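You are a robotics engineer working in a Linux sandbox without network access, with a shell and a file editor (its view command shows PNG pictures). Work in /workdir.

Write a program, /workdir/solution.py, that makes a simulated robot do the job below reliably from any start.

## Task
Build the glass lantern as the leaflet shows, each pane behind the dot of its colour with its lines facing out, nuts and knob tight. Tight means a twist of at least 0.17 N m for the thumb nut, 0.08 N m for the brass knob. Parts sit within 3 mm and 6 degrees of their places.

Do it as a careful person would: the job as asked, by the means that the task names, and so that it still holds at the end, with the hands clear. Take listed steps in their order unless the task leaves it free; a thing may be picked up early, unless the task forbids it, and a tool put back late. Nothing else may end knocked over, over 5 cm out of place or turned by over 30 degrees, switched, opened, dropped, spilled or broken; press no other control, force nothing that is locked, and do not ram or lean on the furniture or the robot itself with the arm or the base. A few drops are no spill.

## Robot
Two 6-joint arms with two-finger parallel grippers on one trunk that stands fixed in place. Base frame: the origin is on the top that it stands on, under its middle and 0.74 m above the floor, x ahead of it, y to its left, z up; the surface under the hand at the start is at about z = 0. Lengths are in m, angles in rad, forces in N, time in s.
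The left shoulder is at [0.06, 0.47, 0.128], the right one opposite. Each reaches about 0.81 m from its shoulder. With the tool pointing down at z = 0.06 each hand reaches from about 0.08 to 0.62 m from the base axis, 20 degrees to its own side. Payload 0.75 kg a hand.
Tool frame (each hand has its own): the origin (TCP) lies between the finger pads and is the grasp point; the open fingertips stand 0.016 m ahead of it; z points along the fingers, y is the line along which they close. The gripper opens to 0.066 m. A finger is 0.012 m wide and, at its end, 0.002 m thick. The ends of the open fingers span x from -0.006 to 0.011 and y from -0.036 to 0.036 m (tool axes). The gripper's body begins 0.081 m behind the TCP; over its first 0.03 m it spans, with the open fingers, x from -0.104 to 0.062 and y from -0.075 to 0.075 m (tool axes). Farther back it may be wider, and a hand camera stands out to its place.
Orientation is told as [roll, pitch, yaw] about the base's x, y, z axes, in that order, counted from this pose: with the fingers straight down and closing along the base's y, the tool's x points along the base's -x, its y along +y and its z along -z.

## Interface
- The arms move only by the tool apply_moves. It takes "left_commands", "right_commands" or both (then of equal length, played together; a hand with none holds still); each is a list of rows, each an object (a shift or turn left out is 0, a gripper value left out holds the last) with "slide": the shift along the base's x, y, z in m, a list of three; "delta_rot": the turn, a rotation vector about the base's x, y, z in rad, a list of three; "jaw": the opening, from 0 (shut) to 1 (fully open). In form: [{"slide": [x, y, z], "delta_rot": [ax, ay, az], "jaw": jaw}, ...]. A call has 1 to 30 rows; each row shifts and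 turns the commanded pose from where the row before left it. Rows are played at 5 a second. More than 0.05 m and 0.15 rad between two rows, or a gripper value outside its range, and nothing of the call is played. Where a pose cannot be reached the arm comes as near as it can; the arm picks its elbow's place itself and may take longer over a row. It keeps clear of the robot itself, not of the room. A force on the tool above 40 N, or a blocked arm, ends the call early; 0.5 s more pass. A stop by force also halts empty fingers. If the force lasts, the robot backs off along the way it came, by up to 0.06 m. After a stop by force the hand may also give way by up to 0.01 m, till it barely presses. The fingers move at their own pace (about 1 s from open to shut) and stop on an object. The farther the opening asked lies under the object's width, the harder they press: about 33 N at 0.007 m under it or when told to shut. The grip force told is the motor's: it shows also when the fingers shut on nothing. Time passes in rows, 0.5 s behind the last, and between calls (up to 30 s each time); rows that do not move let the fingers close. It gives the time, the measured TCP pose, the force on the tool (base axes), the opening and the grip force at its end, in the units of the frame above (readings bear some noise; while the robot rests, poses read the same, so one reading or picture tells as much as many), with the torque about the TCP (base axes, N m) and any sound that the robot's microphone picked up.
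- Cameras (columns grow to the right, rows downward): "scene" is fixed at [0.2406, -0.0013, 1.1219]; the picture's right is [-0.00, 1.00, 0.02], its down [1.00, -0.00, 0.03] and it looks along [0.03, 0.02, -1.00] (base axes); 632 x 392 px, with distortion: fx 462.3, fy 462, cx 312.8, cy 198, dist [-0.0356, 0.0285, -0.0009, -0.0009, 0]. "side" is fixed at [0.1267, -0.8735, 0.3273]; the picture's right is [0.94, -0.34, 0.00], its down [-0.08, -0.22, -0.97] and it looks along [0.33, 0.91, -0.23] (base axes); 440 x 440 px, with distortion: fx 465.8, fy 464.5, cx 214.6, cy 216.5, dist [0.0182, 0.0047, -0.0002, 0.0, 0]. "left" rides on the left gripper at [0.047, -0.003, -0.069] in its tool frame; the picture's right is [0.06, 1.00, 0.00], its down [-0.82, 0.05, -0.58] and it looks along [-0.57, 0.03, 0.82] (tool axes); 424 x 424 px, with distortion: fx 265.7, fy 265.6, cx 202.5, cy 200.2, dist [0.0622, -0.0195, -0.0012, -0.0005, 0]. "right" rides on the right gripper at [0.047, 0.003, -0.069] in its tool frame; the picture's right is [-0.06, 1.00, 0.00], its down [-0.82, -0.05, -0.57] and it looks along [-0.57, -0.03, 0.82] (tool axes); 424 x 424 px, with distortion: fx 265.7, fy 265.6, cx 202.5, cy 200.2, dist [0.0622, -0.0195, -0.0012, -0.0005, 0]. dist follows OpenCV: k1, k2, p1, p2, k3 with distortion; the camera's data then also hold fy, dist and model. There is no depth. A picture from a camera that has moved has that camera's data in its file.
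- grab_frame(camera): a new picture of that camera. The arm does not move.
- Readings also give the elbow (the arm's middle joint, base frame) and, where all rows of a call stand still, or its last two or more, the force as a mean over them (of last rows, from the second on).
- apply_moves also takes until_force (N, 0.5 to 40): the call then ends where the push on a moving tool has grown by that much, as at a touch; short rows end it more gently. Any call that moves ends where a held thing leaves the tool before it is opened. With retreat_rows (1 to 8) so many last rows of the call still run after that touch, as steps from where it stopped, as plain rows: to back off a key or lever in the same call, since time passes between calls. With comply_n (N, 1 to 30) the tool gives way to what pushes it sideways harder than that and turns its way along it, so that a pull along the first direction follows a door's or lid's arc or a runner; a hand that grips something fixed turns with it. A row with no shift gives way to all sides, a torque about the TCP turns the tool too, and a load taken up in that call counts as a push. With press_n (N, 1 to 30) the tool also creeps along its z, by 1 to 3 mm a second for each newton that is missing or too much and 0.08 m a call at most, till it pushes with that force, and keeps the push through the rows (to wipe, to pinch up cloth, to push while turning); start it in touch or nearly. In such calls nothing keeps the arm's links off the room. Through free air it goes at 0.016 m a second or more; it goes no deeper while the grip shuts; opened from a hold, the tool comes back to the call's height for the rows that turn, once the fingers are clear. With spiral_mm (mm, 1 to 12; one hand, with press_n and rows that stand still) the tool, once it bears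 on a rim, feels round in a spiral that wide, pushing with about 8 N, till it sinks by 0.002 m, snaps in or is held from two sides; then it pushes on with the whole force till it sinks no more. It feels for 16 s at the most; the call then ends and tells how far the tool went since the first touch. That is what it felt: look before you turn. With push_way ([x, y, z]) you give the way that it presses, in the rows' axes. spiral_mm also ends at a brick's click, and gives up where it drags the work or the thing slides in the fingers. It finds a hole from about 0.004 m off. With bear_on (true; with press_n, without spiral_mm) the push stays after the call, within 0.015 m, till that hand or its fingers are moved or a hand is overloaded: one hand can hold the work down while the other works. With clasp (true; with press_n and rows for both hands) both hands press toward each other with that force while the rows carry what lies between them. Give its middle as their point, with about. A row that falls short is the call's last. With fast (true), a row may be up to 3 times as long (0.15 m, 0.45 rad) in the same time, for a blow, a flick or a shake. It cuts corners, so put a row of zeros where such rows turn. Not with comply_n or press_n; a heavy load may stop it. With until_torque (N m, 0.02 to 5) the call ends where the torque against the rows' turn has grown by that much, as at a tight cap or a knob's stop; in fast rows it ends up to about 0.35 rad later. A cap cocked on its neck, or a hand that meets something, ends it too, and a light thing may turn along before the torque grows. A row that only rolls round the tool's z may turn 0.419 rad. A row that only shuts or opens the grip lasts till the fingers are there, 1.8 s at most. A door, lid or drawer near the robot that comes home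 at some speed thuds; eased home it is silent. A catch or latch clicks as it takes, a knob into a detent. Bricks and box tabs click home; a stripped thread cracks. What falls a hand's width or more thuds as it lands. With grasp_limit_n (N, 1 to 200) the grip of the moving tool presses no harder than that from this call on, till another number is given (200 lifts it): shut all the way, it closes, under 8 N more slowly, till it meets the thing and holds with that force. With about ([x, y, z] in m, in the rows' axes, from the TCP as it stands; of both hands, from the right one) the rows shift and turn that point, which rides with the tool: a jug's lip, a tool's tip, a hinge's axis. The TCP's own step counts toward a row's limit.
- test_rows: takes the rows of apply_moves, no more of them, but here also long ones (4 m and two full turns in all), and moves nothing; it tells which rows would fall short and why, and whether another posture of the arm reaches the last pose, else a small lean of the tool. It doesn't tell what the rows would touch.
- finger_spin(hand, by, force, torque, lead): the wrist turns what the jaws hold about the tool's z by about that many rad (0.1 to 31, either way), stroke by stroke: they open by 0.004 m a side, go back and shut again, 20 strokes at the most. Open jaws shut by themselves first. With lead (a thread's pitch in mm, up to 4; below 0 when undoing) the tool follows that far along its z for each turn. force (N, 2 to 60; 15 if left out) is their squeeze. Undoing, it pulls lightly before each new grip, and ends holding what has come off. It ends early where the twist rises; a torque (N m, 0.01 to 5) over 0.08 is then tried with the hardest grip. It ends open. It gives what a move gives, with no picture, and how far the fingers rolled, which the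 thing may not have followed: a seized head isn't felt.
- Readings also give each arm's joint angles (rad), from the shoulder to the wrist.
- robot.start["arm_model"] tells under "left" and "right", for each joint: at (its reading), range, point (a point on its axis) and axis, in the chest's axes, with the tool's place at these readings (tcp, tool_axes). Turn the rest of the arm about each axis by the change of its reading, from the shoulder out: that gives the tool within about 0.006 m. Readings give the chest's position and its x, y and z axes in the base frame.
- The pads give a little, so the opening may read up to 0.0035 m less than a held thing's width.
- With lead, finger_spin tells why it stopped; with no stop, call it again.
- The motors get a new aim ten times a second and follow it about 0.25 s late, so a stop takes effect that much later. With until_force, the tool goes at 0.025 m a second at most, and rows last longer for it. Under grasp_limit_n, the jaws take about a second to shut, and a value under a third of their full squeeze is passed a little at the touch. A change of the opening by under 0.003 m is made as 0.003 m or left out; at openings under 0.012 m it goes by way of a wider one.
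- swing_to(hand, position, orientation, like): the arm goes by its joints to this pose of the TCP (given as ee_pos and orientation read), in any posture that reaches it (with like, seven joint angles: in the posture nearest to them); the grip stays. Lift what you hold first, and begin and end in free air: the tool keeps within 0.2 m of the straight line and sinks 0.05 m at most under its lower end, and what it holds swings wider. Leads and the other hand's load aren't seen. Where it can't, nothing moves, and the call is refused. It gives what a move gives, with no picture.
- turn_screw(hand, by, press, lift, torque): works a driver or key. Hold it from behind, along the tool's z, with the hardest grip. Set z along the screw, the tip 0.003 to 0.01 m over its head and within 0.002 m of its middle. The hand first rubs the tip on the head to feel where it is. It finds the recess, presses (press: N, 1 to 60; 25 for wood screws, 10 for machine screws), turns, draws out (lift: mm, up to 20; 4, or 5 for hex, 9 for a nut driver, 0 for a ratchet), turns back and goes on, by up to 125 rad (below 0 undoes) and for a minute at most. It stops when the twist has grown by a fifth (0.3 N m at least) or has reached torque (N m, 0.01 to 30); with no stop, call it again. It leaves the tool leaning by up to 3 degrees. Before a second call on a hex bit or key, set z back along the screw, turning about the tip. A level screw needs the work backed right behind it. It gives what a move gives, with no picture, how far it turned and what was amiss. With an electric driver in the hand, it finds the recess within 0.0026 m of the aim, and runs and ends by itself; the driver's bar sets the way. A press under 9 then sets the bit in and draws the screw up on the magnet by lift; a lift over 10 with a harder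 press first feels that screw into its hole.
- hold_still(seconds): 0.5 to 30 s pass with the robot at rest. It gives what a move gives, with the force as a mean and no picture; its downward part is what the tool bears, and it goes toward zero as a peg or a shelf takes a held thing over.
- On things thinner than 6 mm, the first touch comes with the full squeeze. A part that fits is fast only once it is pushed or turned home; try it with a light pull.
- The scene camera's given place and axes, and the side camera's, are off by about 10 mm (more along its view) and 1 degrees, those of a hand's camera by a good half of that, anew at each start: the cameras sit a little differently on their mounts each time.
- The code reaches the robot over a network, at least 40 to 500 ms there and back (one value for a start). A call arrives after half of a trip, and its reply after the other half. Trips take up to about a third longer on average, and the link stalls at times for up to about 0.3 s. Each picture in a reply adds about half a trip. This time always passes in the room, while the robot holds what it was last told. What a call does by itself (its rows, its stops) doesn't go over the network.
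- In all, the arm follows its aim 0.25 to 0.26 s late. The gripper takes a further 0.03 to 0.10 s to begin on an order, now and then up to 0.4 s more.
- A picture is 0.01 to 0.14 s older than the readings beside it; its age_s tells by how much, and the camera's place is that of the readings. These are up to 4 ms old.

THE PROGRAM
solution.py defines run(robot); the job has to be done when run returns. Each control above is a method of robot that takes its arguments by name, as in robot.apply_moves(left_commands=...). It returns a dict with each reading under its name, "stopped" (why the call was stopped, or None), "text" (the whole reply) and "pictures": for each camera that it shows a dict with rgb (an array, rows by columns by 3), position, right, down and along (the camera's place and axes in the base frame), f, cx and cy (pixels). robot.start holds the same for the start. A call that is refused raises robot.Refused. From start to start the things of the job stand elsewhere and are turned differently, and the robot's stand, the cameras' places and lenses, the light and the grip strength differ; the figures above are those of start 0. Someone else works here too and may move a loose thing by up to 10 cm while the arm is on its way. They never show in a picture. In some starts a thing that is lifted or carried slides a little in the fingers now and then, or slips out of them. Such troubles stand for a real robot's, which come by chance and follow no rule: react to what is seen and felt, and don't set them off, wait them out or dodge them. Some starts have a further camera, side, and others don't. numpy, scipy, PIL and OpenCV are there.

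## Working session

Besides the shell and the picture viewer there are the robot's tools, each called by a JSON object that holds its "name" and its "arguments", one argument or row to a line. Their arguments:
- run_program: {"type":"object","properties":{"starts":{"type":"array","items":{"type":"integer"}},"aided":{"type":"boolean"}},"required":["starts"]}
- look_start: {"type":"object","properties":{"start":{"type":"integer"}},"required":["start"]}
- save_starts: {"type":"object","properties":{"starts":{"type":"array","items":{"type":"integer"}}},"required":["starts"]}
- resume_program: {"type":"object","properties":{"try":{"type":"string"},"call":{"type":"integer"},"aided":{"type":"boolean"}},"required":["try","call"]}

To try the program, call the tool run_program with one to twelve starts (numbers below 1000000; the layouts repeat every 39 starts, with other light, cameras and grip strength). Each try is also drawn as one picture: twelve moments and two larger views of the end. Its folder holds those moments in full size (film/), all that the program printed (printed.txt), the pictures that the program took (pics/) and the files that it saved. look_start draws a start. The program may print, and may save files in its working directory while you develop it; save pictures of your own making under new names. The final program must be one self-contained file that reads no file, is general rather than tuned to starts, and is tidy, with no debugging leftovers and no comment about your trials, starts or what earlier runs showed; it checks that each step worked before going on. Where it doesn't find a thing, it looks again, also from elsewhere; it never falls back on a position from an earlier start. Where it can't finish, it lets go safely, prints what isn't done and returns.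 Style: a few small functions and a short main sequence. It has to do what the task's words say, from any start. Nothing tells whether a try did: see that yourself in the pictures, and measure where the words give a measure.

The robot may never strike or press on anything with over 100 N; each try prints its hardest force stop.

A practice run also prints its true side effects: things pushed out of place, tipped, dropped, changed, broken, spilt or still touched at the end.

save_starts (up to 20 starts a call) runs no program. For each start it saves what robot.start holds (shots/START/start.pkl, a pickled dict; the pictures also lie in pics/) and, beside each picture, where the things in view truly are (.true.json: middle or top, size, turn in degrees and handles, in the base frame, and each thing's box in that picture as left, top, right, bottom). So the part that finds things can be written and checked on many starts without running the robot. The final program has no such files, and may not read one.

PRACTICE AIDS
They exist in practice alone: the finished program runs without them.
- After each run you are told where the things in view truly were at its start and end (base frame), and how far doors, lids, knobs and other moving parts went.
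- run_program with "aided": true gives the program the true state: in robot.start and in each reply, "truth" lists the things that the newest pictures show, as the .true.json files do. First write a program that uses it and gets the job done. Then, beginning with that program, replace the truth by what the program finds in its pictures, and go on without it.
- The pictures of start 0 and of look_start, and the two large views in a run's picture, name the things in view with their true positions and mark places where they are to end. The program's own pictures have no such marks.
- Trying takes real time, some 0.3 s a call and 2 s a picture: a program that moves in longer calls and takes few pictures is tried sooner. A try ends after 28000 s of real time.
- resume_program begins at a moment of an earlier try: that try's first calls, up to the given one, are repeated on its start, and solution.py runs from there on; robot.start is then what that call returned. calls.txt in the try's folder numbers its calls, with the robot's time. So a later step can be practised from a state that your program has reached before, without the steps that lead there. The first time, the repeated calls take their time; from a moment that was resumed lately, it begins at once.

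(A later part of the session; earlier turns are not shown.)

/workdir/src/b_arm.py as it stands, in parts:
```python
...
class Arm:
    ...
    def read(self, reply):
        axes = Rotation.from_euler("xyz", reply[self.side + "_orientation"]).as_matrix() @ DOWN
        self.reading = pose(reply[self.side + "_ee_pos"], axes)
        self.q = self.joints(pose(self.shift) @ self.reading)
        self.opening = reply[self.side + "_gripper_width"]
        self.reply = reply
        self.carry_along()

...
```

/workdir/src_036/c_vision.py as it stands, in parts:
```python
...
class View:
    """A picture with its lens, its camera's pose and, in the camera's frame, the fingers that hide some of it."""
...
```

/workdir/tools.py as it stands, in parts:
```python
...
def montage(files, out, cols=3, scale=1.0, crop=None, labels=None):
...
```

View /workdir/runs/036_start200/film.png

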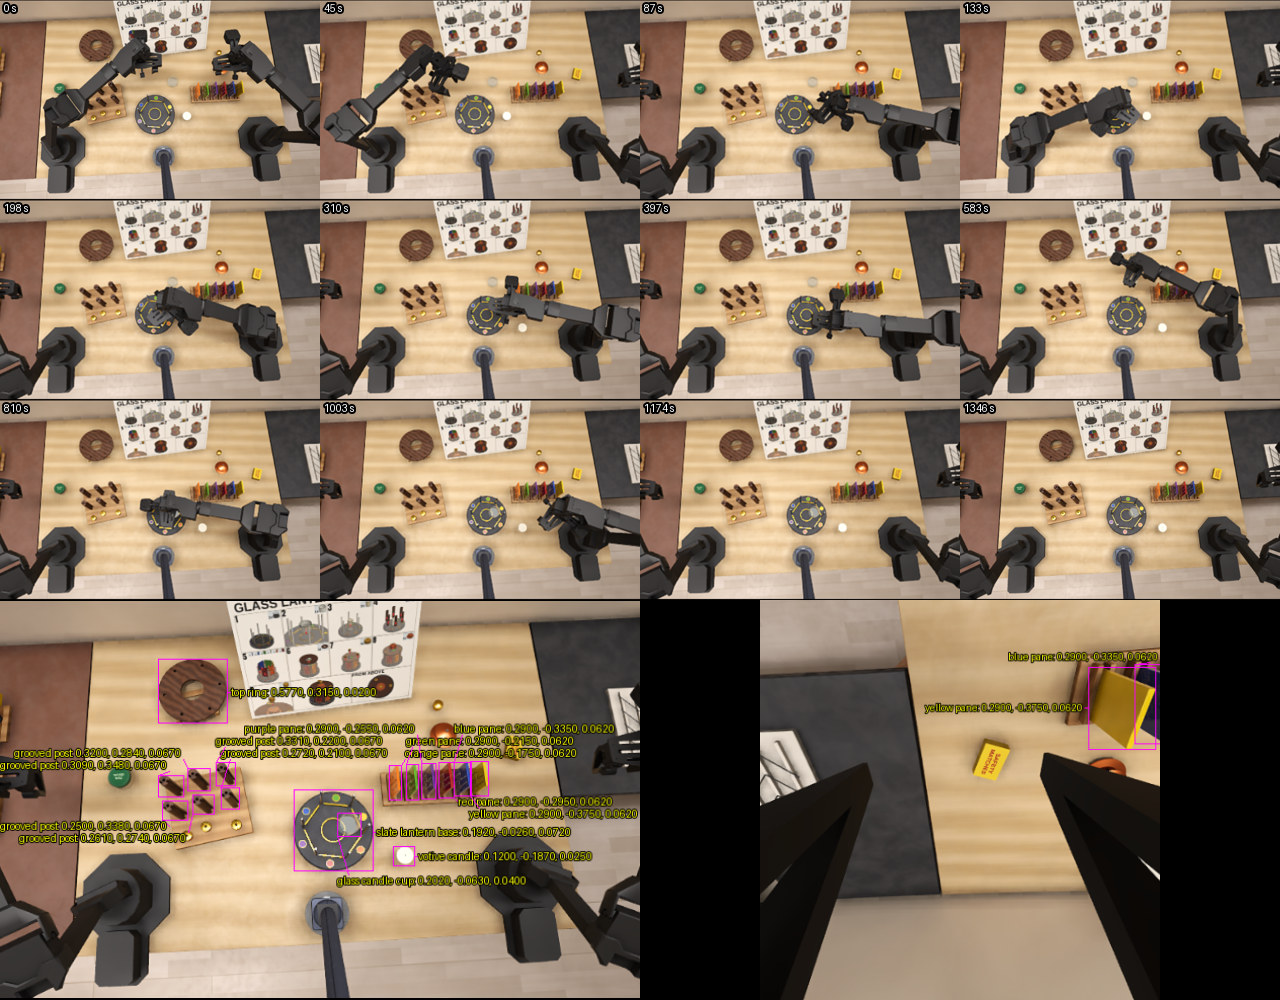

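View /workdir/runs/036_start201/film.png

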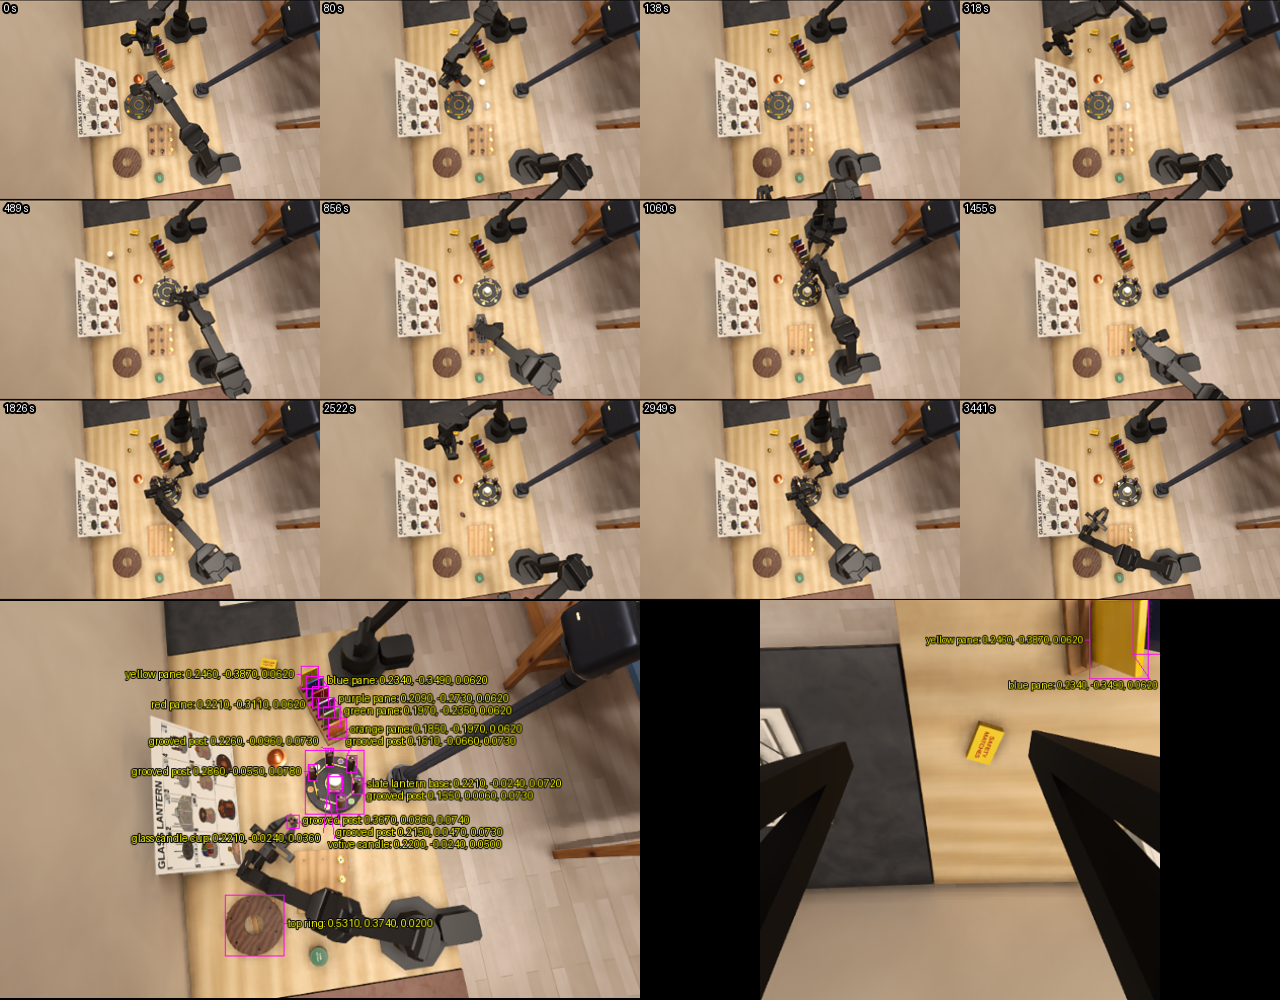

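```bash
cd /workdir; ls runs/036_start200 ; ls runs/036_start200/pics | tail -4; cat runs/036_start200/pics/$(ls runs/036_start200/pics | tail -2 | head -1); head -5 runs/036_start200/calls.txt; grep -v -E "apply_moves$|grab_frame$" runs/036_start200/calls.txt | head; cat tools.py
```

```text
calls.txt
film
film.png
pics
printed.txt
solution.py
668_right.json
668_right.png
669_left.json
669_left.png
{"position": [0.0726, 0.1683, 0.0978], "right": [0.8694, 0.4915, -0.0513], "down": [0.0572, 0.0031, 0.9983], "along": [0.4909, -0.8708, -0.0255], "f": 265.7, "cx": 202.5, "cy": 200.2, "fy": 265.6, "dist": [0.0622, -0.0195, -0.0012, -0.0005, 0], "model": "radial", "age_s": 0.035}1 3.3 s apply_moves
2 7.4 s apply_moves
3 7.7 s grab_frame
4 10.8 s apply_moves
5 11.1 s grab_frame
import cv2, numpy as np, glob, json, pickle
def montage(files, out, cols=3, scale=1.0, crop=None, labels=None):
    ims=[]
    for i,f in enumerate(files):
        im=cv2.imread(f) if isinstance(f,str) else f.copy()
        if crop: im=im[crop[1]:crop[3],crop[0]:crop[2]]
        if scale!=1: im=cv2.resize(im,None,fx=scale,fy=scale,interpolation=cv2.INTER_CUBIC if scale>1 else cv2.INTER_AREA)
        im=np.ascontiguousarray(im)
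        lab=labels[i] if labels else (f.split('/')[-1] if isinstance(f,str) else str(i))
        cv2.putText(im,str(lab),(3,14),0,0.5,(0,0,0),3); cv2.putText(im,str(lab),(3,14),0,0.5,(0,255,255),1)
        ims.append(im)
    h=max(i.shape[0] for i in ims); w=max(i.shape[1] for i in ims)
    rows=(len(ims)+cols-1)//cols
    M=np.zeros((rows*h,cols*w,3),np.uint8)
    for k,im in enumerate(ims):
        r,c=divmod(k,cols); M[r*h:r*h+im.shape[0],c*w:c*w+im.shape[1]]=im
    cv2.imwrite(out,M)
def plot(series, out, w=900,h=420, cols=2):
    """series: list of (title, [(x,y),...])"""
    ims=[]
    C=[(255,0,0),(0,0,255),(0,150,0),(0,140,255),(200,0,200),(0,0,0),(150,150,0)]
    for title,S in series:
        im=np.full((h,w,3),255,np.uint8)
        X=np.concatenate([np.asarray(s[0],float) for s in S]);Y=np.concatenate([np.asarray(s[1],float) for s in S])
        x0,x1,y0,y1=X.min(),X.max()+1e-9,Y.min(),Y.max()+1e-9
        fx=lambda x:(50+(np.asarray(x)-x0)/(x1-x0)*(w-70)).astype(int); fy=lambda y:(h-25-(np.asarray(y)-y0)/(y1-y0)*(h-50)).astype(int)
        def ticks(a,b):
            s=10**np.floor(np.log10((b-a)/5)); s*=min(k for k in(1,2,5,10) if (b-a)/(s*k)<=10)
            return np.arange(np.ceil(a/s),np.floor(b/s)+1)*s
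        for t in ticks(x0,x1): cv2.line(im,(int(fx(t)),20),(int(fx(t)),h-20),(225,225,225)); cv2.putText(im,'%g'%round(t,6),(int(fx(t))-10,h-6),0,0.4,(0,0,0))
        for t in ticks(y0,y1): cv2.line(im,(45,int(fy(t))),(w-15,int(fy(t))),(225,225,225)); cv2.putText(im,'%g'%round(t,6),(2,int(fy(t))+4),0,0.4,(0,0,0))
        for k,s in enumerate(S):
            P=np.c_[fx(s[0]),fy(s[1])].astype(np.int32)
            if len(s)<3: cv2.polylines(im,[P],False,C[k%7],1,cv2.LINE_AA)
            for p in P: cv2.circle(im,(int(p[0]),int(p[1])),2,C[k%7],-1)
        cv2.putText(im,title,(60,14),0,0.5,(0,0,0)); ims.append(im)
    montage(ims,out,cols,labels=[' ']*len(ims))
```

```bash
cd /workdir; d=runs/036_start201; ls $d/pics | grep png | wc -l; ls $d/pics | grep png | sed -n '1,12p' | tr '\n' ' '; echo; grep -c grab_frame $d/calls.txt; grep -c apply_moves $d/calls.txt; cat > dev/pics.py <<'E'
import json,glob,numpy as np,cv2
from tools import *
def load(run):
    out=[]
    for f in sorted(glob.glob(f'runs/{run}/pics/*.json'),key=lambda f:int(f.split('/')[-1].split('_')[0])):
        j=json.load(open(f)); n,side=f.split('/')[-1][:-5].split('_'); out.append(dict(j,n=int(n),side=side,file=f[:-5]+'.png'))
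    return out
E
cat > tmp/a.py <<'E'
from dev.pics import *
P=load('036_start201')
print(len(P), P[-1]['n'])
rod=np.array([.286,-.055])
last=None
for p in P:
    pos=np.array(p['position'])
    if p['side']=='left' and 560<p['n']<800:
        print(p['n'],'%.0f,%.0f,%.0f'%tuple(pos*1e3),end=' | ')
E
./py tmp/a.py
```

```text
993
000_left.png 000_right.png 000_scene.png 000_side.png 004_left.png 006_left.png 009_left.png 011_left.png 014_left.png 016_left.png 020_left.png 023_left.png 
989
971
993 2034
562 284,-63,301 | 565 285,-63,301 | 568 285,-63,299 | 571 285,-62,298 | 574 287,-62,298 | 577 286,-61,297 | 580 288,-60,298 | 583 288,-59,299 | 586 287,-58,297 | 591 290,-58,325 | 595 288,-59,301 | 598 288,-57,297 | 601 287,-56,297 | 604 289,-55,297 | 607 287,-54,296 | 611 291,-51,300 | 614 287,-51,302 | 617 288,-54,297 | 620 286,-52,299 | 623 286,-52,299 | 626 286,-52,287 | 629 285,-54,266 | 632 283,-52,187 | 635 282,-51,185 | 638 281,-52,183 | 642 281,-53,181 | 645 282,-54,178 | 654 285,-54,314 | 657 286,-55,285 | 660 285,-55,273 | 663 287,-53,252 | 666 284,-52,177 | 669 283,-52,176 | 672 282,-53,175 | 676 286,-56,283 | 680 285,-54,285 | 683 284,-55,281 | 689 288,-50,309 | 692 286,-53,282 | 695 286,-53,270 | 698 285,-52,251 | 702 285,-40,283 | 705 285,-40,270 | 708 287,-43,250 | 711 286,-41,180 | 714 288,-42,180 | 717 288,-42,182 | 720 290,-41,182 | 724 291,-40,183 | 733 126,93,358 | 735 285,159,357 | 737 399,289,356 | 739 443,456,357 | 741 223,451,358 | 743 200,381,357 | 745 144,329,356 | 747 76,307,358 | 749 222,19,358 | 751 404,135,358 | 753 516,322,358 | 755 535,535,358 | 757 304,528,290 | 759 305,414,289 | 762 257,311,289 | 764 166,242,289 | 
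```

```bash
cd /workdir; cat > tmp/a.py <<'E'
from dev.pics import *
from dev.lab import *
P=load('036_start201')
def V(p): return View(dict(p,rgb=cv2.imread(p['file'])[...,::-1].copy()))
L=[p for p in P if p['side']=='left' and 470<p['n']<565]
print(*['%d %.0f,%.0f,%.0f |'%(p['n'],*np.array(p['position'])*1e3) for p in L])
R=[p for p in P if p['side']=='right' and 530<p['n']<730]
print([p['n'] for p in R])
sel=[p for p in R if p['n'] in (627,630,633,636,639,643,646,655,664,667,670,673,677,681,684,690,699,703,712,725)]
sel=sel or R[-20:]
montage([p['file'] for p in sel],'tmp/m1.png',5,scale=.7)
E
./py tmp/a.py
```

```text
472 166,56,218 | 476 258,238,211 | 479 259,238,179 | 482 258,237,159 | 487 173,-2,306 | 490 172,-2,276 | 494 173,-2,276 | 497 173,-2,264 | 500 173,-1,244 | 503 174,-2,161 | 507 173,-1,202 | 511 380,279,240 | 514 381,280,212 | 517 381,280,190 | 522 236,-89,340 | 526 240,-98,316 | 529 240,-98,302 | 532 241,-108,280 | 535 240,-110,187 | 539 239,-108,231 | 544 361,322,233 | 547 361,327,207 | 550 360,327,186 | 556 285,-69,309 | 559 284,-64,301 | 562 284,-63,301 |
[533, 536, 540, 557, 560, 563, 566, 569, 572, 575, 578, 581, 584, 587, 592, 596, 599, 602, 605, 608, 612, 615, 618, 621, 624, 627, 630, 633, 636, 639, 643, 646, 655, 658, 661, 664, 667, 670, 673, 677, 681, 684, 690, 693, 696, 699, 703, 706, 709, 712, 715, 718, 721, 725]
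```

View /workdir/tmp/m1.png

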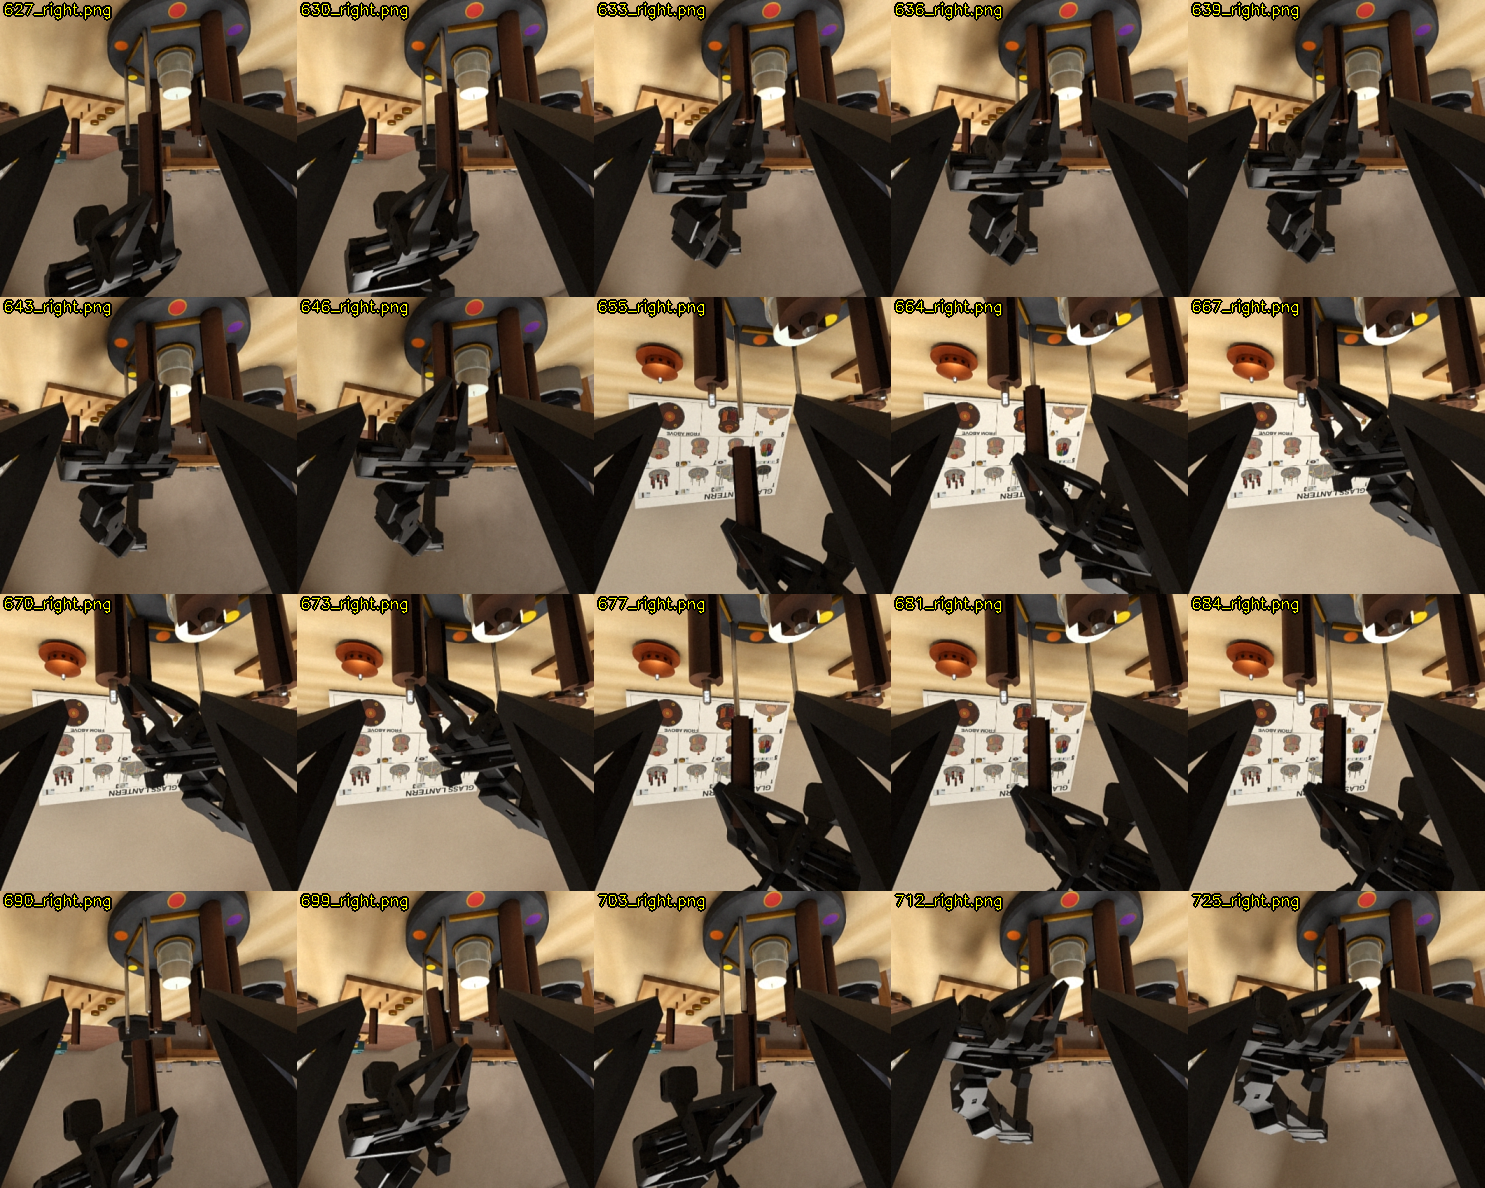

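```bash
cd /workdir; cat > tmp/a.py <<'E'
from dev.pics import *
P=load('036_start201')
sel=[p for p in P if p['n'] in (511,517,522,535,544,547,550,556,580,623,632,645,672,698,702,724)]
montage([p['file'] for p in sel],'tmp/m1.png',4,scale=1.2,crop=(70,70,350,350))
E
./py tmp/a.py
```

```text
(no output)
```

View /workdir/tmp/m1.png

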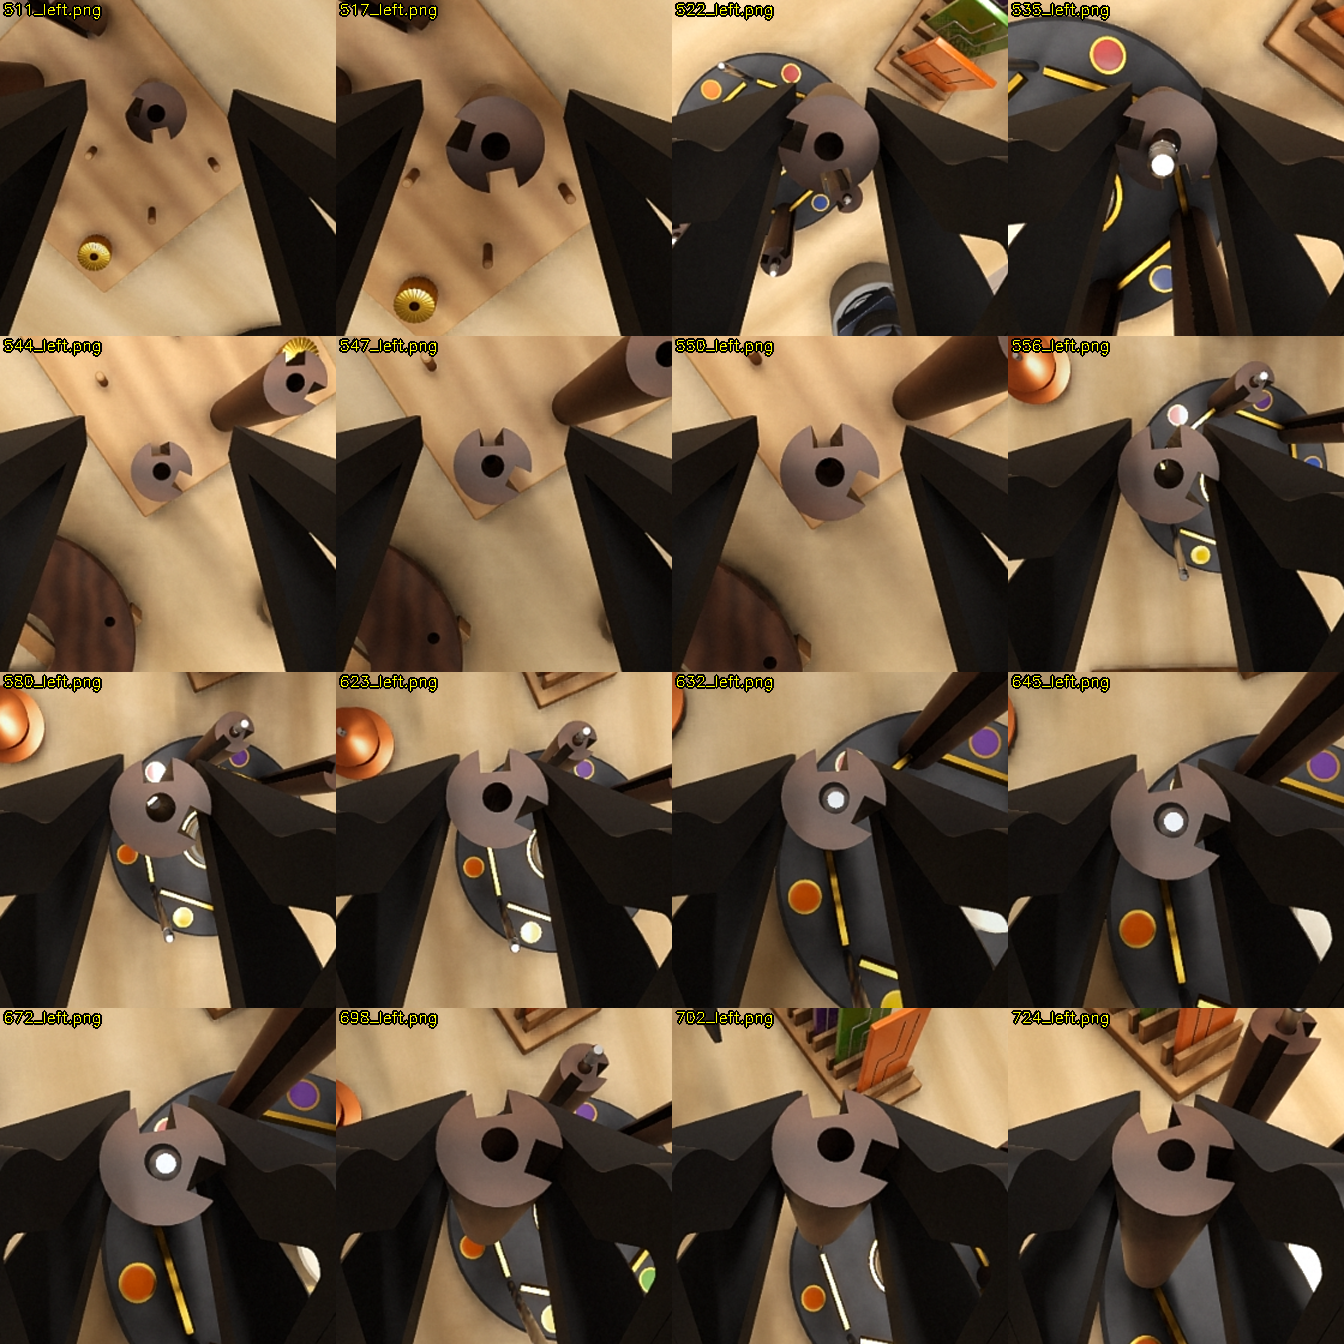

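```bash
cd /workdir; cat > tmp/a.py <<'E'
from dev.pics import *
P=load('036_start201')
for p in P[-10:]: print(p['n'],p['side'],np.round(p['position'],3),np.round(p['along'],2))
Q=load('036_start200')
print(*['%d%s %.0f,%.0f,%.0f |'%(p['n'],p['side'][0],*np.array(p['position'])*1e3) for p in Q if p['n']>215 and p['position'][2]<.25])
montage([p['file'] for p in P[-4:]]+[p['file'] for p in Q if p['n']>215 and p['position'][2]<.25][:16],'tmp/m1.png',5,scale=.7)
E
./py tmp/a.py; tail -32 runs/036_start201/calls.txt | tr '\n' ';'
```

```text
1994 left [0.409 0.146 0.161] [ 0.62  0.51 -0.6 ]
1998 left [0.41  0.146 0.161] [ 0.62  0.51 -0.6 ]
2002 left [0.408 0.146 0.161] [ 0.62  0.51 -0.59]
2006 left [0.411 0.144 0.161] [ 0.62  0.52 -0.59]
2010 left [0.408 0.147 0.161] [ 0.62  0.51 -0.59]
2018 left [0.411 0.13  0.176] [-0.61 -0.45 -0.66]
2022 left [0.412 0.128 0.151] [-0.61 -0.44 -0.66]
2026 left [0.41 0.13 0.15] [-0.6  -0.45 -0.66]
2030 left [0.412 0.128 0.15 ] [-0.6  -0.45 -0.66]
2034 left [0.409 0.131 0.151] [-0.59 -0.47 -0.66]
275r 333,-110,162 | 278r 333,-108,133 | 281r 334,-108,112 | 291r 184,-77,170 | 292l 74,168,97 | 295r 185,-76,213 | 296l 74,168,98 | 298r 185,-79,151 | 299l 74,167,98 | 304r 193,-80,140 | 305l 74,167,98 | 311r 190,-78,141 | 312l 74,166,98 | 314r 181,-77,127 | 315l 74,166,98 | 317r 180,-76,128 | 318l 74,166,98 | 320r 181,-76,129 | 321l 74,166,98 | 402r 184,-79,172 | 403l 354,153,141 | 405r 185,-79,218 | 406l 354,153,140 | 408r 182,-76,150 | 409l 354,154,139 | 412r 180,-76,129 | 413l 354,154,139 | 416r 182,-76,131 | 417l 354,154,138 | 428r 185,-77,174 | 429l 74,172,97 | 431r 184,-77,220 | 432l 74,171,97 | 435r 180,-75,150 | 436l 74,171,98 | 439r 180,-75,130 | 440l 74,170,98 | 519r 184,-77,174 | 520l 354,154,140 | 522r 184,-77,220 | 523l 353,154,139 |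 526r 181,-77,148 | 527l 352,154,138 | 530r 181,-77,131 | 531l 352,154,138 | 541r 186,-79,175 | 542l 76,170,99 | 544r 186,-79,222 | 545l 76,170,99 | 548r 181,-76,149 | 549l 76,169,100 | 552r 182,-76,130 | 553l 76,169,100 | 632r 186,-78,174 | 633l 354,153,142 | 635r 186,-78,220 | 636l 354,153,141 | 639r 181,-77,149 | 640l 353,153,140 | 643r 183,-77,129 | 644l 353,153,139 | 647r 182,-76,131 | 648l 353,153,139 | 658r 185,-78,174 | 659l 73,170,97 | 661r 185,-79,221 | 662l 72,169,97 | 664r 181,-76,151 | 665l 72,169,98 | 668r 182,-76,130 | 669l 73,168,98 |
1929 3386.6 s apply_moves;1930 3387.8 s apply_moves;1931 3388.2 s grab_frame;1932 3390.5 s apply_moves;1933 3392.5 s apply_moves;1934 3393.8 s apply_moves;1935 3394.2 s grab_frame;1936 3396.3 s apply_moves;1937 3397.5 s apply_moves;1938 3398.8 s apply_moves;1939 3399.8 s apply_moves;1940 3403.7 s apply_moves;1941 3410.8 s apply_moves;1942 3414.5 s apply_moves;1943 3414.8 s grab_frame;1944 3417.9 s apply_moves;1945 3420.1 s apply_moves;1946 3421.3 s apply_moves;1947 3421.6 s grab_frame;1948 3423.7 s apply_moves;1949 3425.7 s apply_moves;1950 3427.0 s apply_moves;1951 3427.3 s grab_frame;1952 3429.3 s apply_moves;1953 3431.4 s apply_moves;1954 3432.6 s apply_moves;1955 3432.9 s grab_frame;1956 3435.0 s apply_moves;1957 3437.0 s apply_moves;1958 3438.2 s apply_moves;1959 3438.6 s grab_frame;1960 3440.6 s apply_moves;
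```

View /workdir/tmp/m1.png

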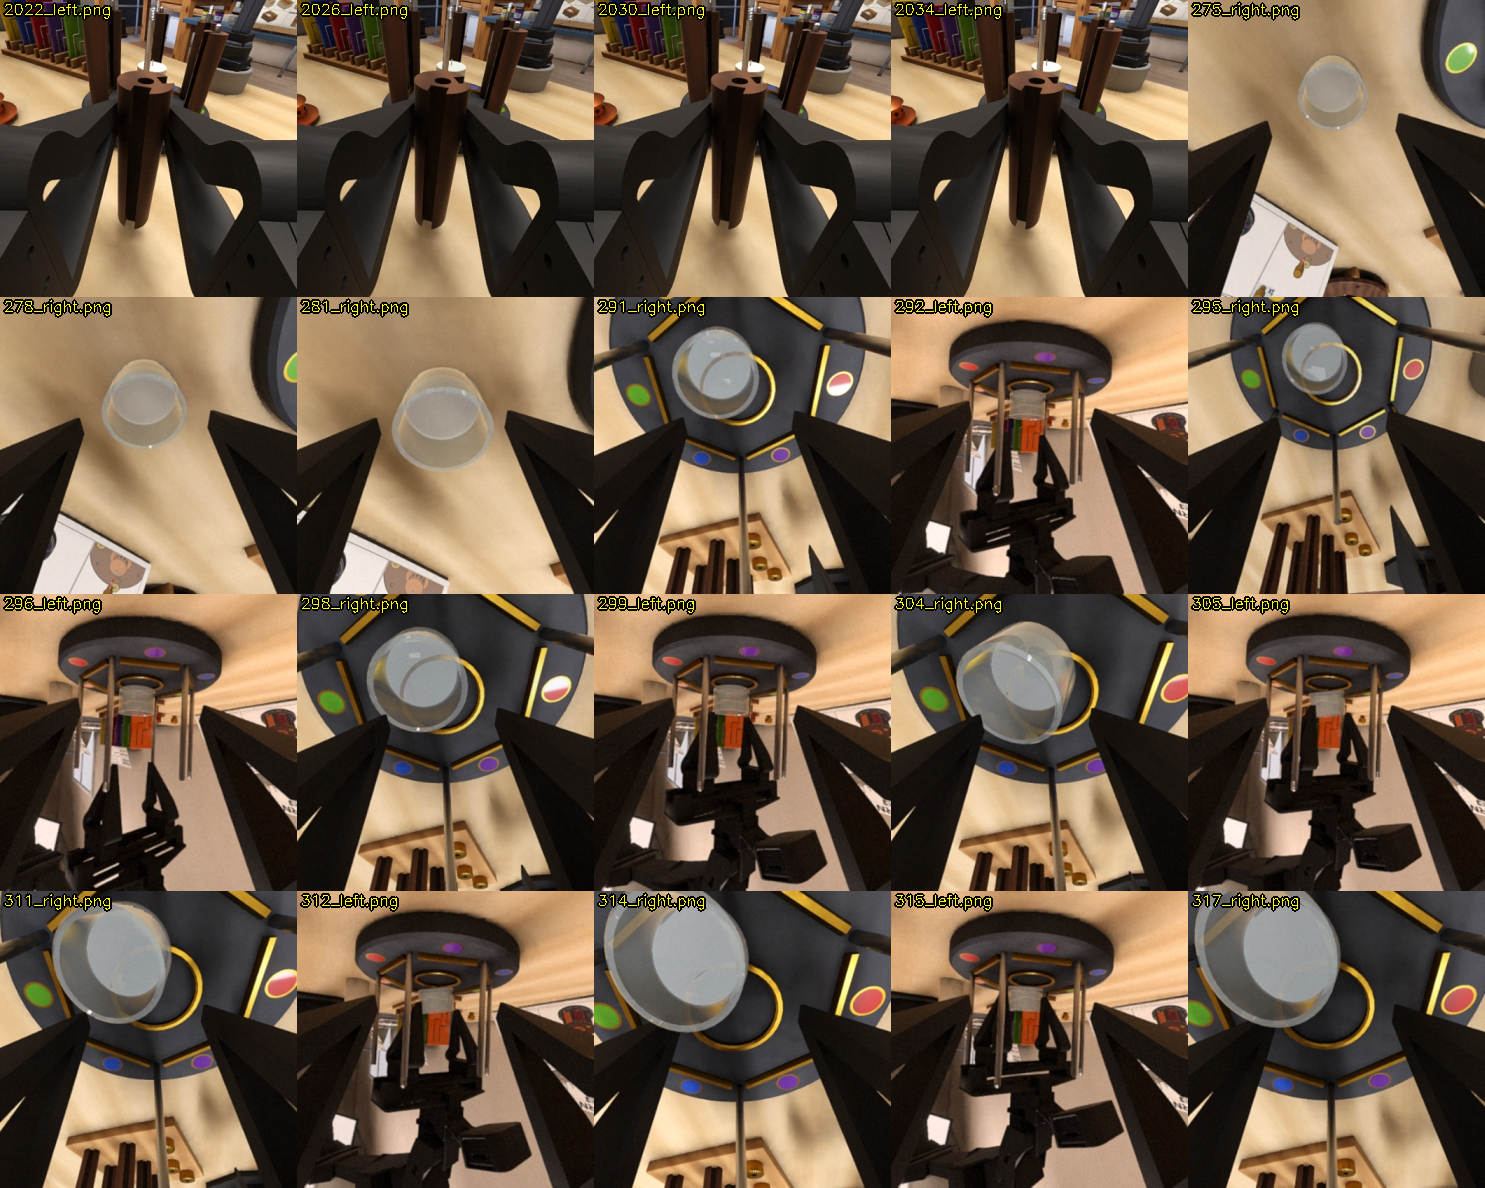

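```bash
cd /workdir; for f in runs/02[6-9]*/printed.txt runs/03[0-5]*/printed.txt; do awk -v f=$(basename $(dirname $f)) '/^[0-9]+ ----/ {part=$3" "$4} /left the tool/ && /STOP/ {print f, part, $1, $7, "| prev:", substr(prev,1,50)} /slipped from/ {print f, part, "slipped | prev:", substr(prev,1,50)} {if ($0 !~ /STOP/) prev=$0}' $f; done | sed 's/ \+/ /g' | head -40
cat > tmp/a.py <<'E'
from dev.pics import *
ims=[];labs=[]
for s in (203,206,207):
    P=load('036_start%d'%s)
    # surveys: runs of >=12 high pictures by one arm
    hi=[i for i in range(1,len(P)-10) if all(P[j]['position'][2]>.28 and P[j]['side']=='left' for j in range(i,i+10)) and np.ptp([P[j]['position'][1] for j in range(i,i+10)])>.3]
    st=[i for i in hi if i-1 not in hi]
    print(s,[P[i]['n'] for i in st])
E
./py tmp/a.py
```

```text
026_start48 thumb nut [630] 4 | prev: 629 fit lantern/line_up ring 0.90 n45 0.3 0.9 0.
026_start48 thumb nut [735] 5 | prev: 733 RECOVER
026_start48 thumb nut [977] 28 | prev: 976 grip nut opening 0.0238 off -1.0 -0.5 1.0 h 
026_start48 thumb nut [1028] 21 | prev: 1027 grip nut opening 0.0240 off 0.6 0.8 -1.4 h 
026_start56 top ring [678] 5 | prev: 677 fit held/height_held ring 0.52 n73 2.5 3.9 -
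026_start75 thumb nut [895] 4 | prev: 894 fit lantern/is_caught ring 0.80 n63 0.0 -0.0
026_start76 thumb nut [879] 5 | prev: 878 fit lantern/line_up ring 0.99 n42 -0.0 -0.1 
027_start75 thumb nut [1122] 3 | prev: 1121 M is_caught 0.74/61 L 0.80/369 off 2.3 0.0 
028_start43 thumb nut [945] 27 | prev: 944 grip nut opening 0.0238 off 1.2 -0.3 0.6 h 0
028_start48 thumb nut [1024] 18 | prev: 1023 grip nut opening 0.0236 off -0.8 -0.6 0.7 h
028_start48 thumb nut [1053] 18 | prev: 1052 grip nut opening 0.0238 off -2.0 -5.0 1.4 h
028_start67 thumb nut [1392] 15 | prev: 1391 grip nut opening 0.0231 off 0.4 -0.1 0.1 h 
028_start67 thumb nut [1412] 30 | prev: 1411 grip nut opening 0.0233 off -0.7 -0.8 0.9 h
028_start75 [114] 5 | prev: 113 fit held/take nut 0.72 n[35] -0.3 -0.2 -0.6 
028_start80 thumb nut [1025] 12 | prev: 1024 grip nut opening 0.0230 off 0.3 0.1 -3.1 h 
028_start80 thumb nut [1054] 27 | prev: 1053 grip nut opening 0.0230 off 0.7 0.2 1.1 h -
028_start80 knob [1712] 24 | prev: 1711 grip knob opening 0.0238 off -0.7 -0.2 2.3 
028_start80 knob [1742] 26 | prev: 1741 grip knob opening 0.0238 off -0.6 0.8 3.0 h
029_start86 thumb nut slipped | prev: 930 roll -0.35 did -0.35 moved [0.2 0. 0.1] tor
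029_start86 thumb nut [932] 2 | prev: 931 RECOVER
029_start86 thumb nut slipped | prev: 1073 roll -0.35 did -0.34 moved [-2.1 -2.6 -0.4]
029_start86 thumb nut slipped | prev: 1157 roll -0.35 did -0.34 moved [-0.1 0.2 -0.1]
029_start86 thumb nut [1160] 3 | prev: Not done: thumb nut 1, thumb nut 2, thumb nut 3, c
029_start89 thumb nut [930] 30 | prev: 929 roll -0.35 did -0.34 moved [-0.1 0. -0. ] 
029_start89 thumb nut slipped | prev: 929 roll -0.35 did -0.34 moved [-0.1 0. -0. ] 
029_start90 thumb nut [1149] 18 | prev: 1148 roll -0.35 did -0.34 moved [ 0.2 -0. 0.1]
029_start90 thumb nut slipped | prev: 1148 roll -0.35 did -0.34 moved [ 0.2 -0. 0.1]
029_start90 thumb nut [1378] 20 | prev: 1377 roll -0.35 did -0.35 moved [0. 0.1 0. ] to
029_start90 thumb nut slipped | prev: 1377 roll -0.35 did -0.35 moved [0. 0.1 0. ] to
029_start91 thumb nut [1002] 26 | prev: 1001 roll -0.35 did -0.34 moved [ 0.1 -0.1 -0. ]
029_start91 thumb nut slipped | prev: 1001 roll -0.35 did -0.34 moved [ 0.1 -0.1 -0. ]
029_start91 thumb nut [1115] 23 | prev: 1114 roll -0.35 did -0.34 moved [ 0.2 -0.2 0.1]
029_start91 thumb nut slipped | prev: 1114 roll -0.35 did -0.34 moved [ 0.2 -0.2 0.1]
029_start91 thumb nut slipped | prev: 1224 roll -0.35 did -0.35 moved [-2.8 -2.3 -0.1]
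029_start91 thumb nut [1375] 11 | prev: 1374 roll -0.35 did -0.33 moved [-1.3 -2.5 -0.5]
029_start91 thumb nut slipped | prev: 1374 roll -0.35 did -0.33 moved [-1.3 -2.5 -0.5]
029_start92 thumb nut [1037] 19 | prev: 1036 roll -0.35 did -0.34 moved [ 0.1 -0.1 0. ]
029_start92 thumb nut slipped | prev: 1036 roll -0.35 did -0.34 moved [ 0.1 -0.1 0. ]
029_start92 thumb nut [1168] 30 | prev: 1167 roll -0.35 did -0.34 moved [-0. -0.3 0.1]
029_start92 thumb nut slipped | prev: 1167 roll -0.35 did -0.34 moved [-0. -0.3 0.1]
203 [52, 203, 283, 401]
206 [49, 182, 829, 913]
207 [51, 217, 1411]
```

```bash
cd /workdir; for f in runs/03[0-3]*/printed.txt runs/035*/printed.txt; do awk -v f=$(basename $(dirname $f)) '/^[0-9]+ ----/ {part=$3" "$4} /left the tool/ && /STOP/ {print f, part, $1, "row", $7, "|", substr(prev,1,34)} {if ($0 !~ /STOP/) prev=$0}' $f; done | sed 's/ \+/ /g' | head -30
cat > tmp/a.py <<'E'
from dev.pics import *
fs=[]
for s,n in ((203,401),(206,829),(206,913),(207,1411)):
    P=load('036_start%d'%s); i=[p['n'] for p in P].index(n)
    fs+=[P[i-2]['file'],P[i-1]['file']]
    print(s,[(p['n'],p['side'][0],np.round(p['position'],2).tolist()) for p in P[i-2:i]])
montage(fs,'tmp/m1.png',4,scale=.7)
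E
./py tmp/a.py
```

```text
032_start116 [117] row 9 | 116 grip knob opening 0.0240 off
032_start118 candle [273] row 7 | 272 grip candle opening 0.0388 o
032_start118 thumb nut [1313] row 9 | 1311 grip nut opening 0.0239 off
035_start127 cup [224] row 7 | 223 grip cup opening 0.0488 off 
035_start137 candle [291] row 8 | 290 grip candle opening 0.0385 o
035_start160 green pane [827] row 4 | 826 M line_up 0.59/136 L 0.81/72
203 [(388, 'r', [0.39, -0.38, 0.14]), (391, 'r', [0.39, -0.38, 0.12])]
206 [(816, 'l', [0.54, 0.43, 0.09]), (819, 'l', [0.53, 0.43, 0.1])]
206 [(902, 'l', [0.52, 0.45, 0.12]), (904, 'l', [0.52, 0.45, 0.1])]
207 [(1391, 'l', [0.25, -0.09, 0.22]), (1392, 'r', [0.15, -0.25, 0.21])]
```

View /workdir/tmp/m1.png

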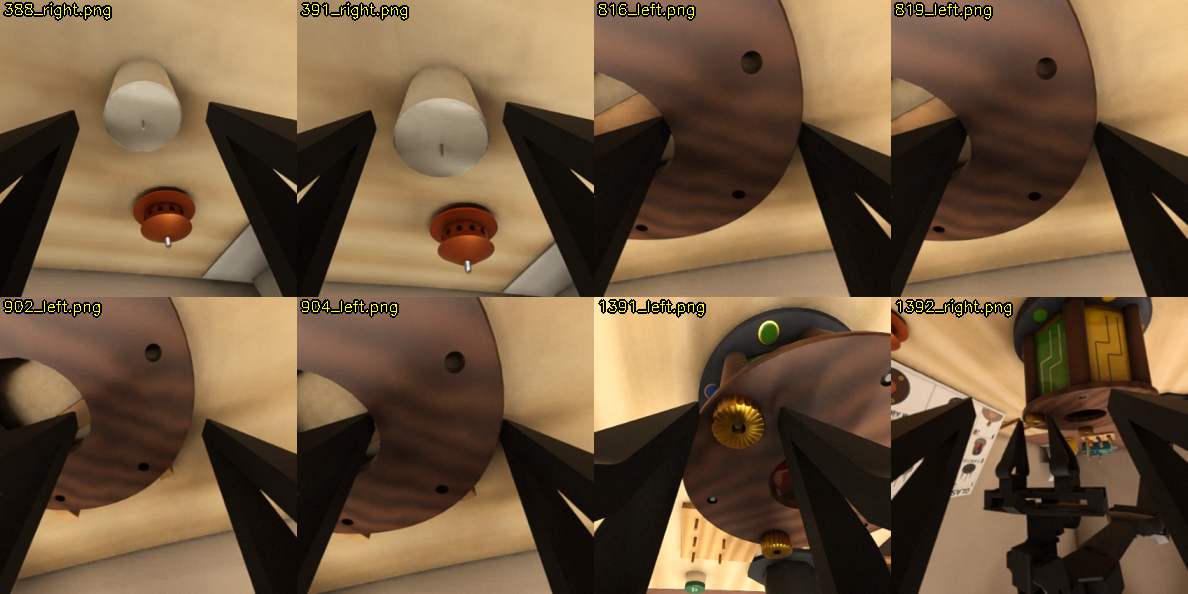

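```bash
cd /workdir; cat > tmp/a.py <<'E'
from dev.pics import *
Q=load('036_start200')
g=[l.split() for l in open('runs/036_start200/calls.txt') if 'grab' in l]
Q=[p for p in Q if p['n']>0]
m={p['n']:int(x[0]) for p,x in zip(Q,g)}
print(m[281],m[291])
L=open('runs/036_start200/calls.txt').read().split('\n')
print(*L[m[281]-1:m[291]],sep='; ')
E
./py tmp/a.py; ls runs/036_start200/film; ls shots | tr '\n' ' '; sed -n 60,100p dev/lab.py; cat dev/t2.py
```

```text
241 251
241 589.8 s grab_frame; 242 591.8 s apply_moves; 243 594.4 s apply_moves; 244 597.8 s apply_moves; 245 599.0 s apply_moves; 246 600.0 s apply_moves; 247 601.2 s apply_moves; 248 603.0 s apply_moves; 249 606.3 s apply_moves; 250 611.0 s apply_moves; 251 611.3 s grab_frame
00_0s.png
01_45s.png
02_87s.png
03_133s.png
04_198s.png
05_310s.png
06_397s.png
07_583s.png
08_810s.png
09_1003s.png
10_1174s.png
11_1346s.png
0 1 10 11 12 13 14 15 16 17 18 19 2 20 21 22 23 24 25 26 27 28 29 3 30 31 32 33 34 35 36 37 38 4 5 6 7 8 9     P=[]
    for k,T,st in m[key]:
        p=Part(k,T); p.seated=st
        if k=='base': p.shape=Shape(rods_outline,*SHAPES['base'].solids)
        P.append(p)
    return P
def showmatch(r,M,size=450,cols=4,half=(.07,.09),which=(0,1),marks=True,out='tmp/m1.png',dz=0):
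    ims=[];labs=[]
    for m in M:
        P=partsof(m); part=P[m['index']]; c=carry(m['seat'],(m['entry']+dz)*Z)
        for i,v in enumerate(pair(r,m)):
            if i not in which: continue
            U=[outline_in(v,p.shape,p.pose,solids_of(q for q in P if q is not p))[1] for p in [part]+[p for p in P if p.seated and p is not part and p.kind in('base','post','ring','cap')]]
            ims.append(zoom(v,c,min(212,half[i]*265/norm(v.pose[:3,3]-c)),size,marks=[U[0],np.vstack(U[1:])] if marks else [])); labs.append('%d %s %s'%(m['call'],m['tag'],m['name']))
    montage(ims,out,cols,labels=labs)


ONCE = set()
def once(*key):
    new = key not in ONCE; ONCE.add(key); return new


_centre = centre
def centre(bench, arm):
    name = arm.held.seat.name
    if arm.held.kind in LOOSE_FITS and once('centre', name):
        print('%d SABOTAGE off centre' % CALLS[0]); arm.alight(over_seat(bench, arm, -0.0005, 0.0028 * heading(1.0 + len(ONCE)))); see_offset(bench, arm, 0.4)
    elif name in ('post 1', 'post 4') and once('centre', name):
        print('%d SABOTAGE on rail' % CALLS[0]); rise(arm, 0.011)
        arm.go(turned_about(arm.tcp, arm.held.pose[:3, 3], (0.3 if name == 'post 1' else -0.18) * Z), learn=0); sink(arm, 0.009); see_offset(bench, arm, 0.4)
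    else: _centre(bench, arm)


_leave = leave
def leave(bench, arm, part):
    _leave(bench, arm, part)
    if part.kind in ('pane', 'ring') and once('leave', part.kind):
        is_seated(bench, arm, part); settle(bench, arm, part); _leave(bench, arm, part)


_start = start_thread
def start_thread(bench, arm):
    part = arm.held
    if part.seat.name == 'thumb nut 1' and once('drop'):
        print('%d SABOTAGE lay on roof' % CALLS[0]); hover(bench, arm)
        toppled = pose(0.012 * Z, rot(Y * 1.15)) @ pose(-0.006 * Z)
        spots = [upright(carry(bench.base.pose, 0.06 * heading(k * SIXTH) + (ROOF + 0.004) * Z), y) @ toppled for k in range(6) for y in np.arange(12) * np.pi / 6]
        cost = lambda S: strain(arm, S @ inv(arm.grip), 0.03) + crowding(bench, arm, part, S @ inv(arm.grip), 0.04)
        S = min(spots, key=cost); print('cost', cost(S))
        travel(bench, arm, lifted(S @ inv(arm.grip), 0.04)); arm.go(S @ inv(arm.grip), stride=0.01); arm.jaws(0.04); rise(arm, 0.04)
        raise Trouble('laid on the roof')
    _start(bench, arm)


_take = take
def take(bench, way):
    if way.part.seat and way.part.seat.name == 'thumb nut 2' and once('tip'):
        print('%d SABOTAGE tipped hold' % CALLS[0])
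        holds_ = [hold_of('nut', a, l) for a in np.arange(12) * np.pi / 6 for l in (0.4, -0.4)]
        way = way._replace(hold=min(holds_, key=lambda h: strain(way.arm, way.part.pose @ h, 0.03) + crowding(bench, way.arm, way.part, way.part.pose @ h, 0.047)))
    _take(bench, way)


def lay(bench, part):
    arm = bench.nearer_arm(part.pose); hold = hold_of(part.kind, 0, 0.85, 0.011)
    shift_part(bench, plan_shift(bench, part, lambda s: 10 * abs(arm.span(s) - 0.42) + 10 * (0.09 - bench.room(s, part)).clip(0)))
    toppled = pose(0.012 * Z, rot(Y * np.pi / 2)) @ pose(-0.6 * LOOKS[part.kind].top * Z)
    cost = lambda T: strain(arm, T @ hold, 0.03) + crowding(bench, arm, part, T @ hold, 0.047)
    part.pose = min(turns_on(part.pose, part, 12), key=cost)
    seats = sorted([upright(part.pose[:3, 3] * [1, 1, 0], y) @ toppled for y in np.arange(12) * np.pi / 6], key=cost)
    print('%d SABOTAGE lay' % CALLS[0], part.kind, cost(part.pose), cost(seats[0]))
    take(bench, Plan(0, arm, part, hold, seats[0]))
    set_down(bench, arm, seats[0]); raise Trouble('laid but seen standing')


_stand = stand_up
def stand_up(bench, part):
    print('%d STAND UP' % CALLS[0], part.kind, part.pose[:3, 3])
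    if part.pose[2, 3] < 0.05 and once('stand', part.kind):
        part.handling = AS_IT_LIES[part.kind]; shift_part(bench, plan_shift(bench, part, stretch_of(bench.nearer_arm(part.pose))))
    _stand(bench, part)


_install = install
def install(bench, seat):
    if seat.kind == 'pane' and seat.colour != bench.dots[0]: return
    if seat.name in ('thumb nut 3', 'knob') and bench.loose(seat.kind) and once('lay', seat.name):
        lay(bench, bench.loose(seat.kind)[0])
    _install(bench, seat)
```

{"name": "save_starts", "arguments": {
  "starts": [200,201]
}}

```text
shots/200: start.pkl, pics/000_scene.true.json, pics/000_right.true.json, pics/000_left.true.json, pics/000_side.true.json
shots/201: start.pkl, pics/000_scene.true.json, pics/000_right.true.json, pics/000_left.true.json, pics/000_side.true.json
```

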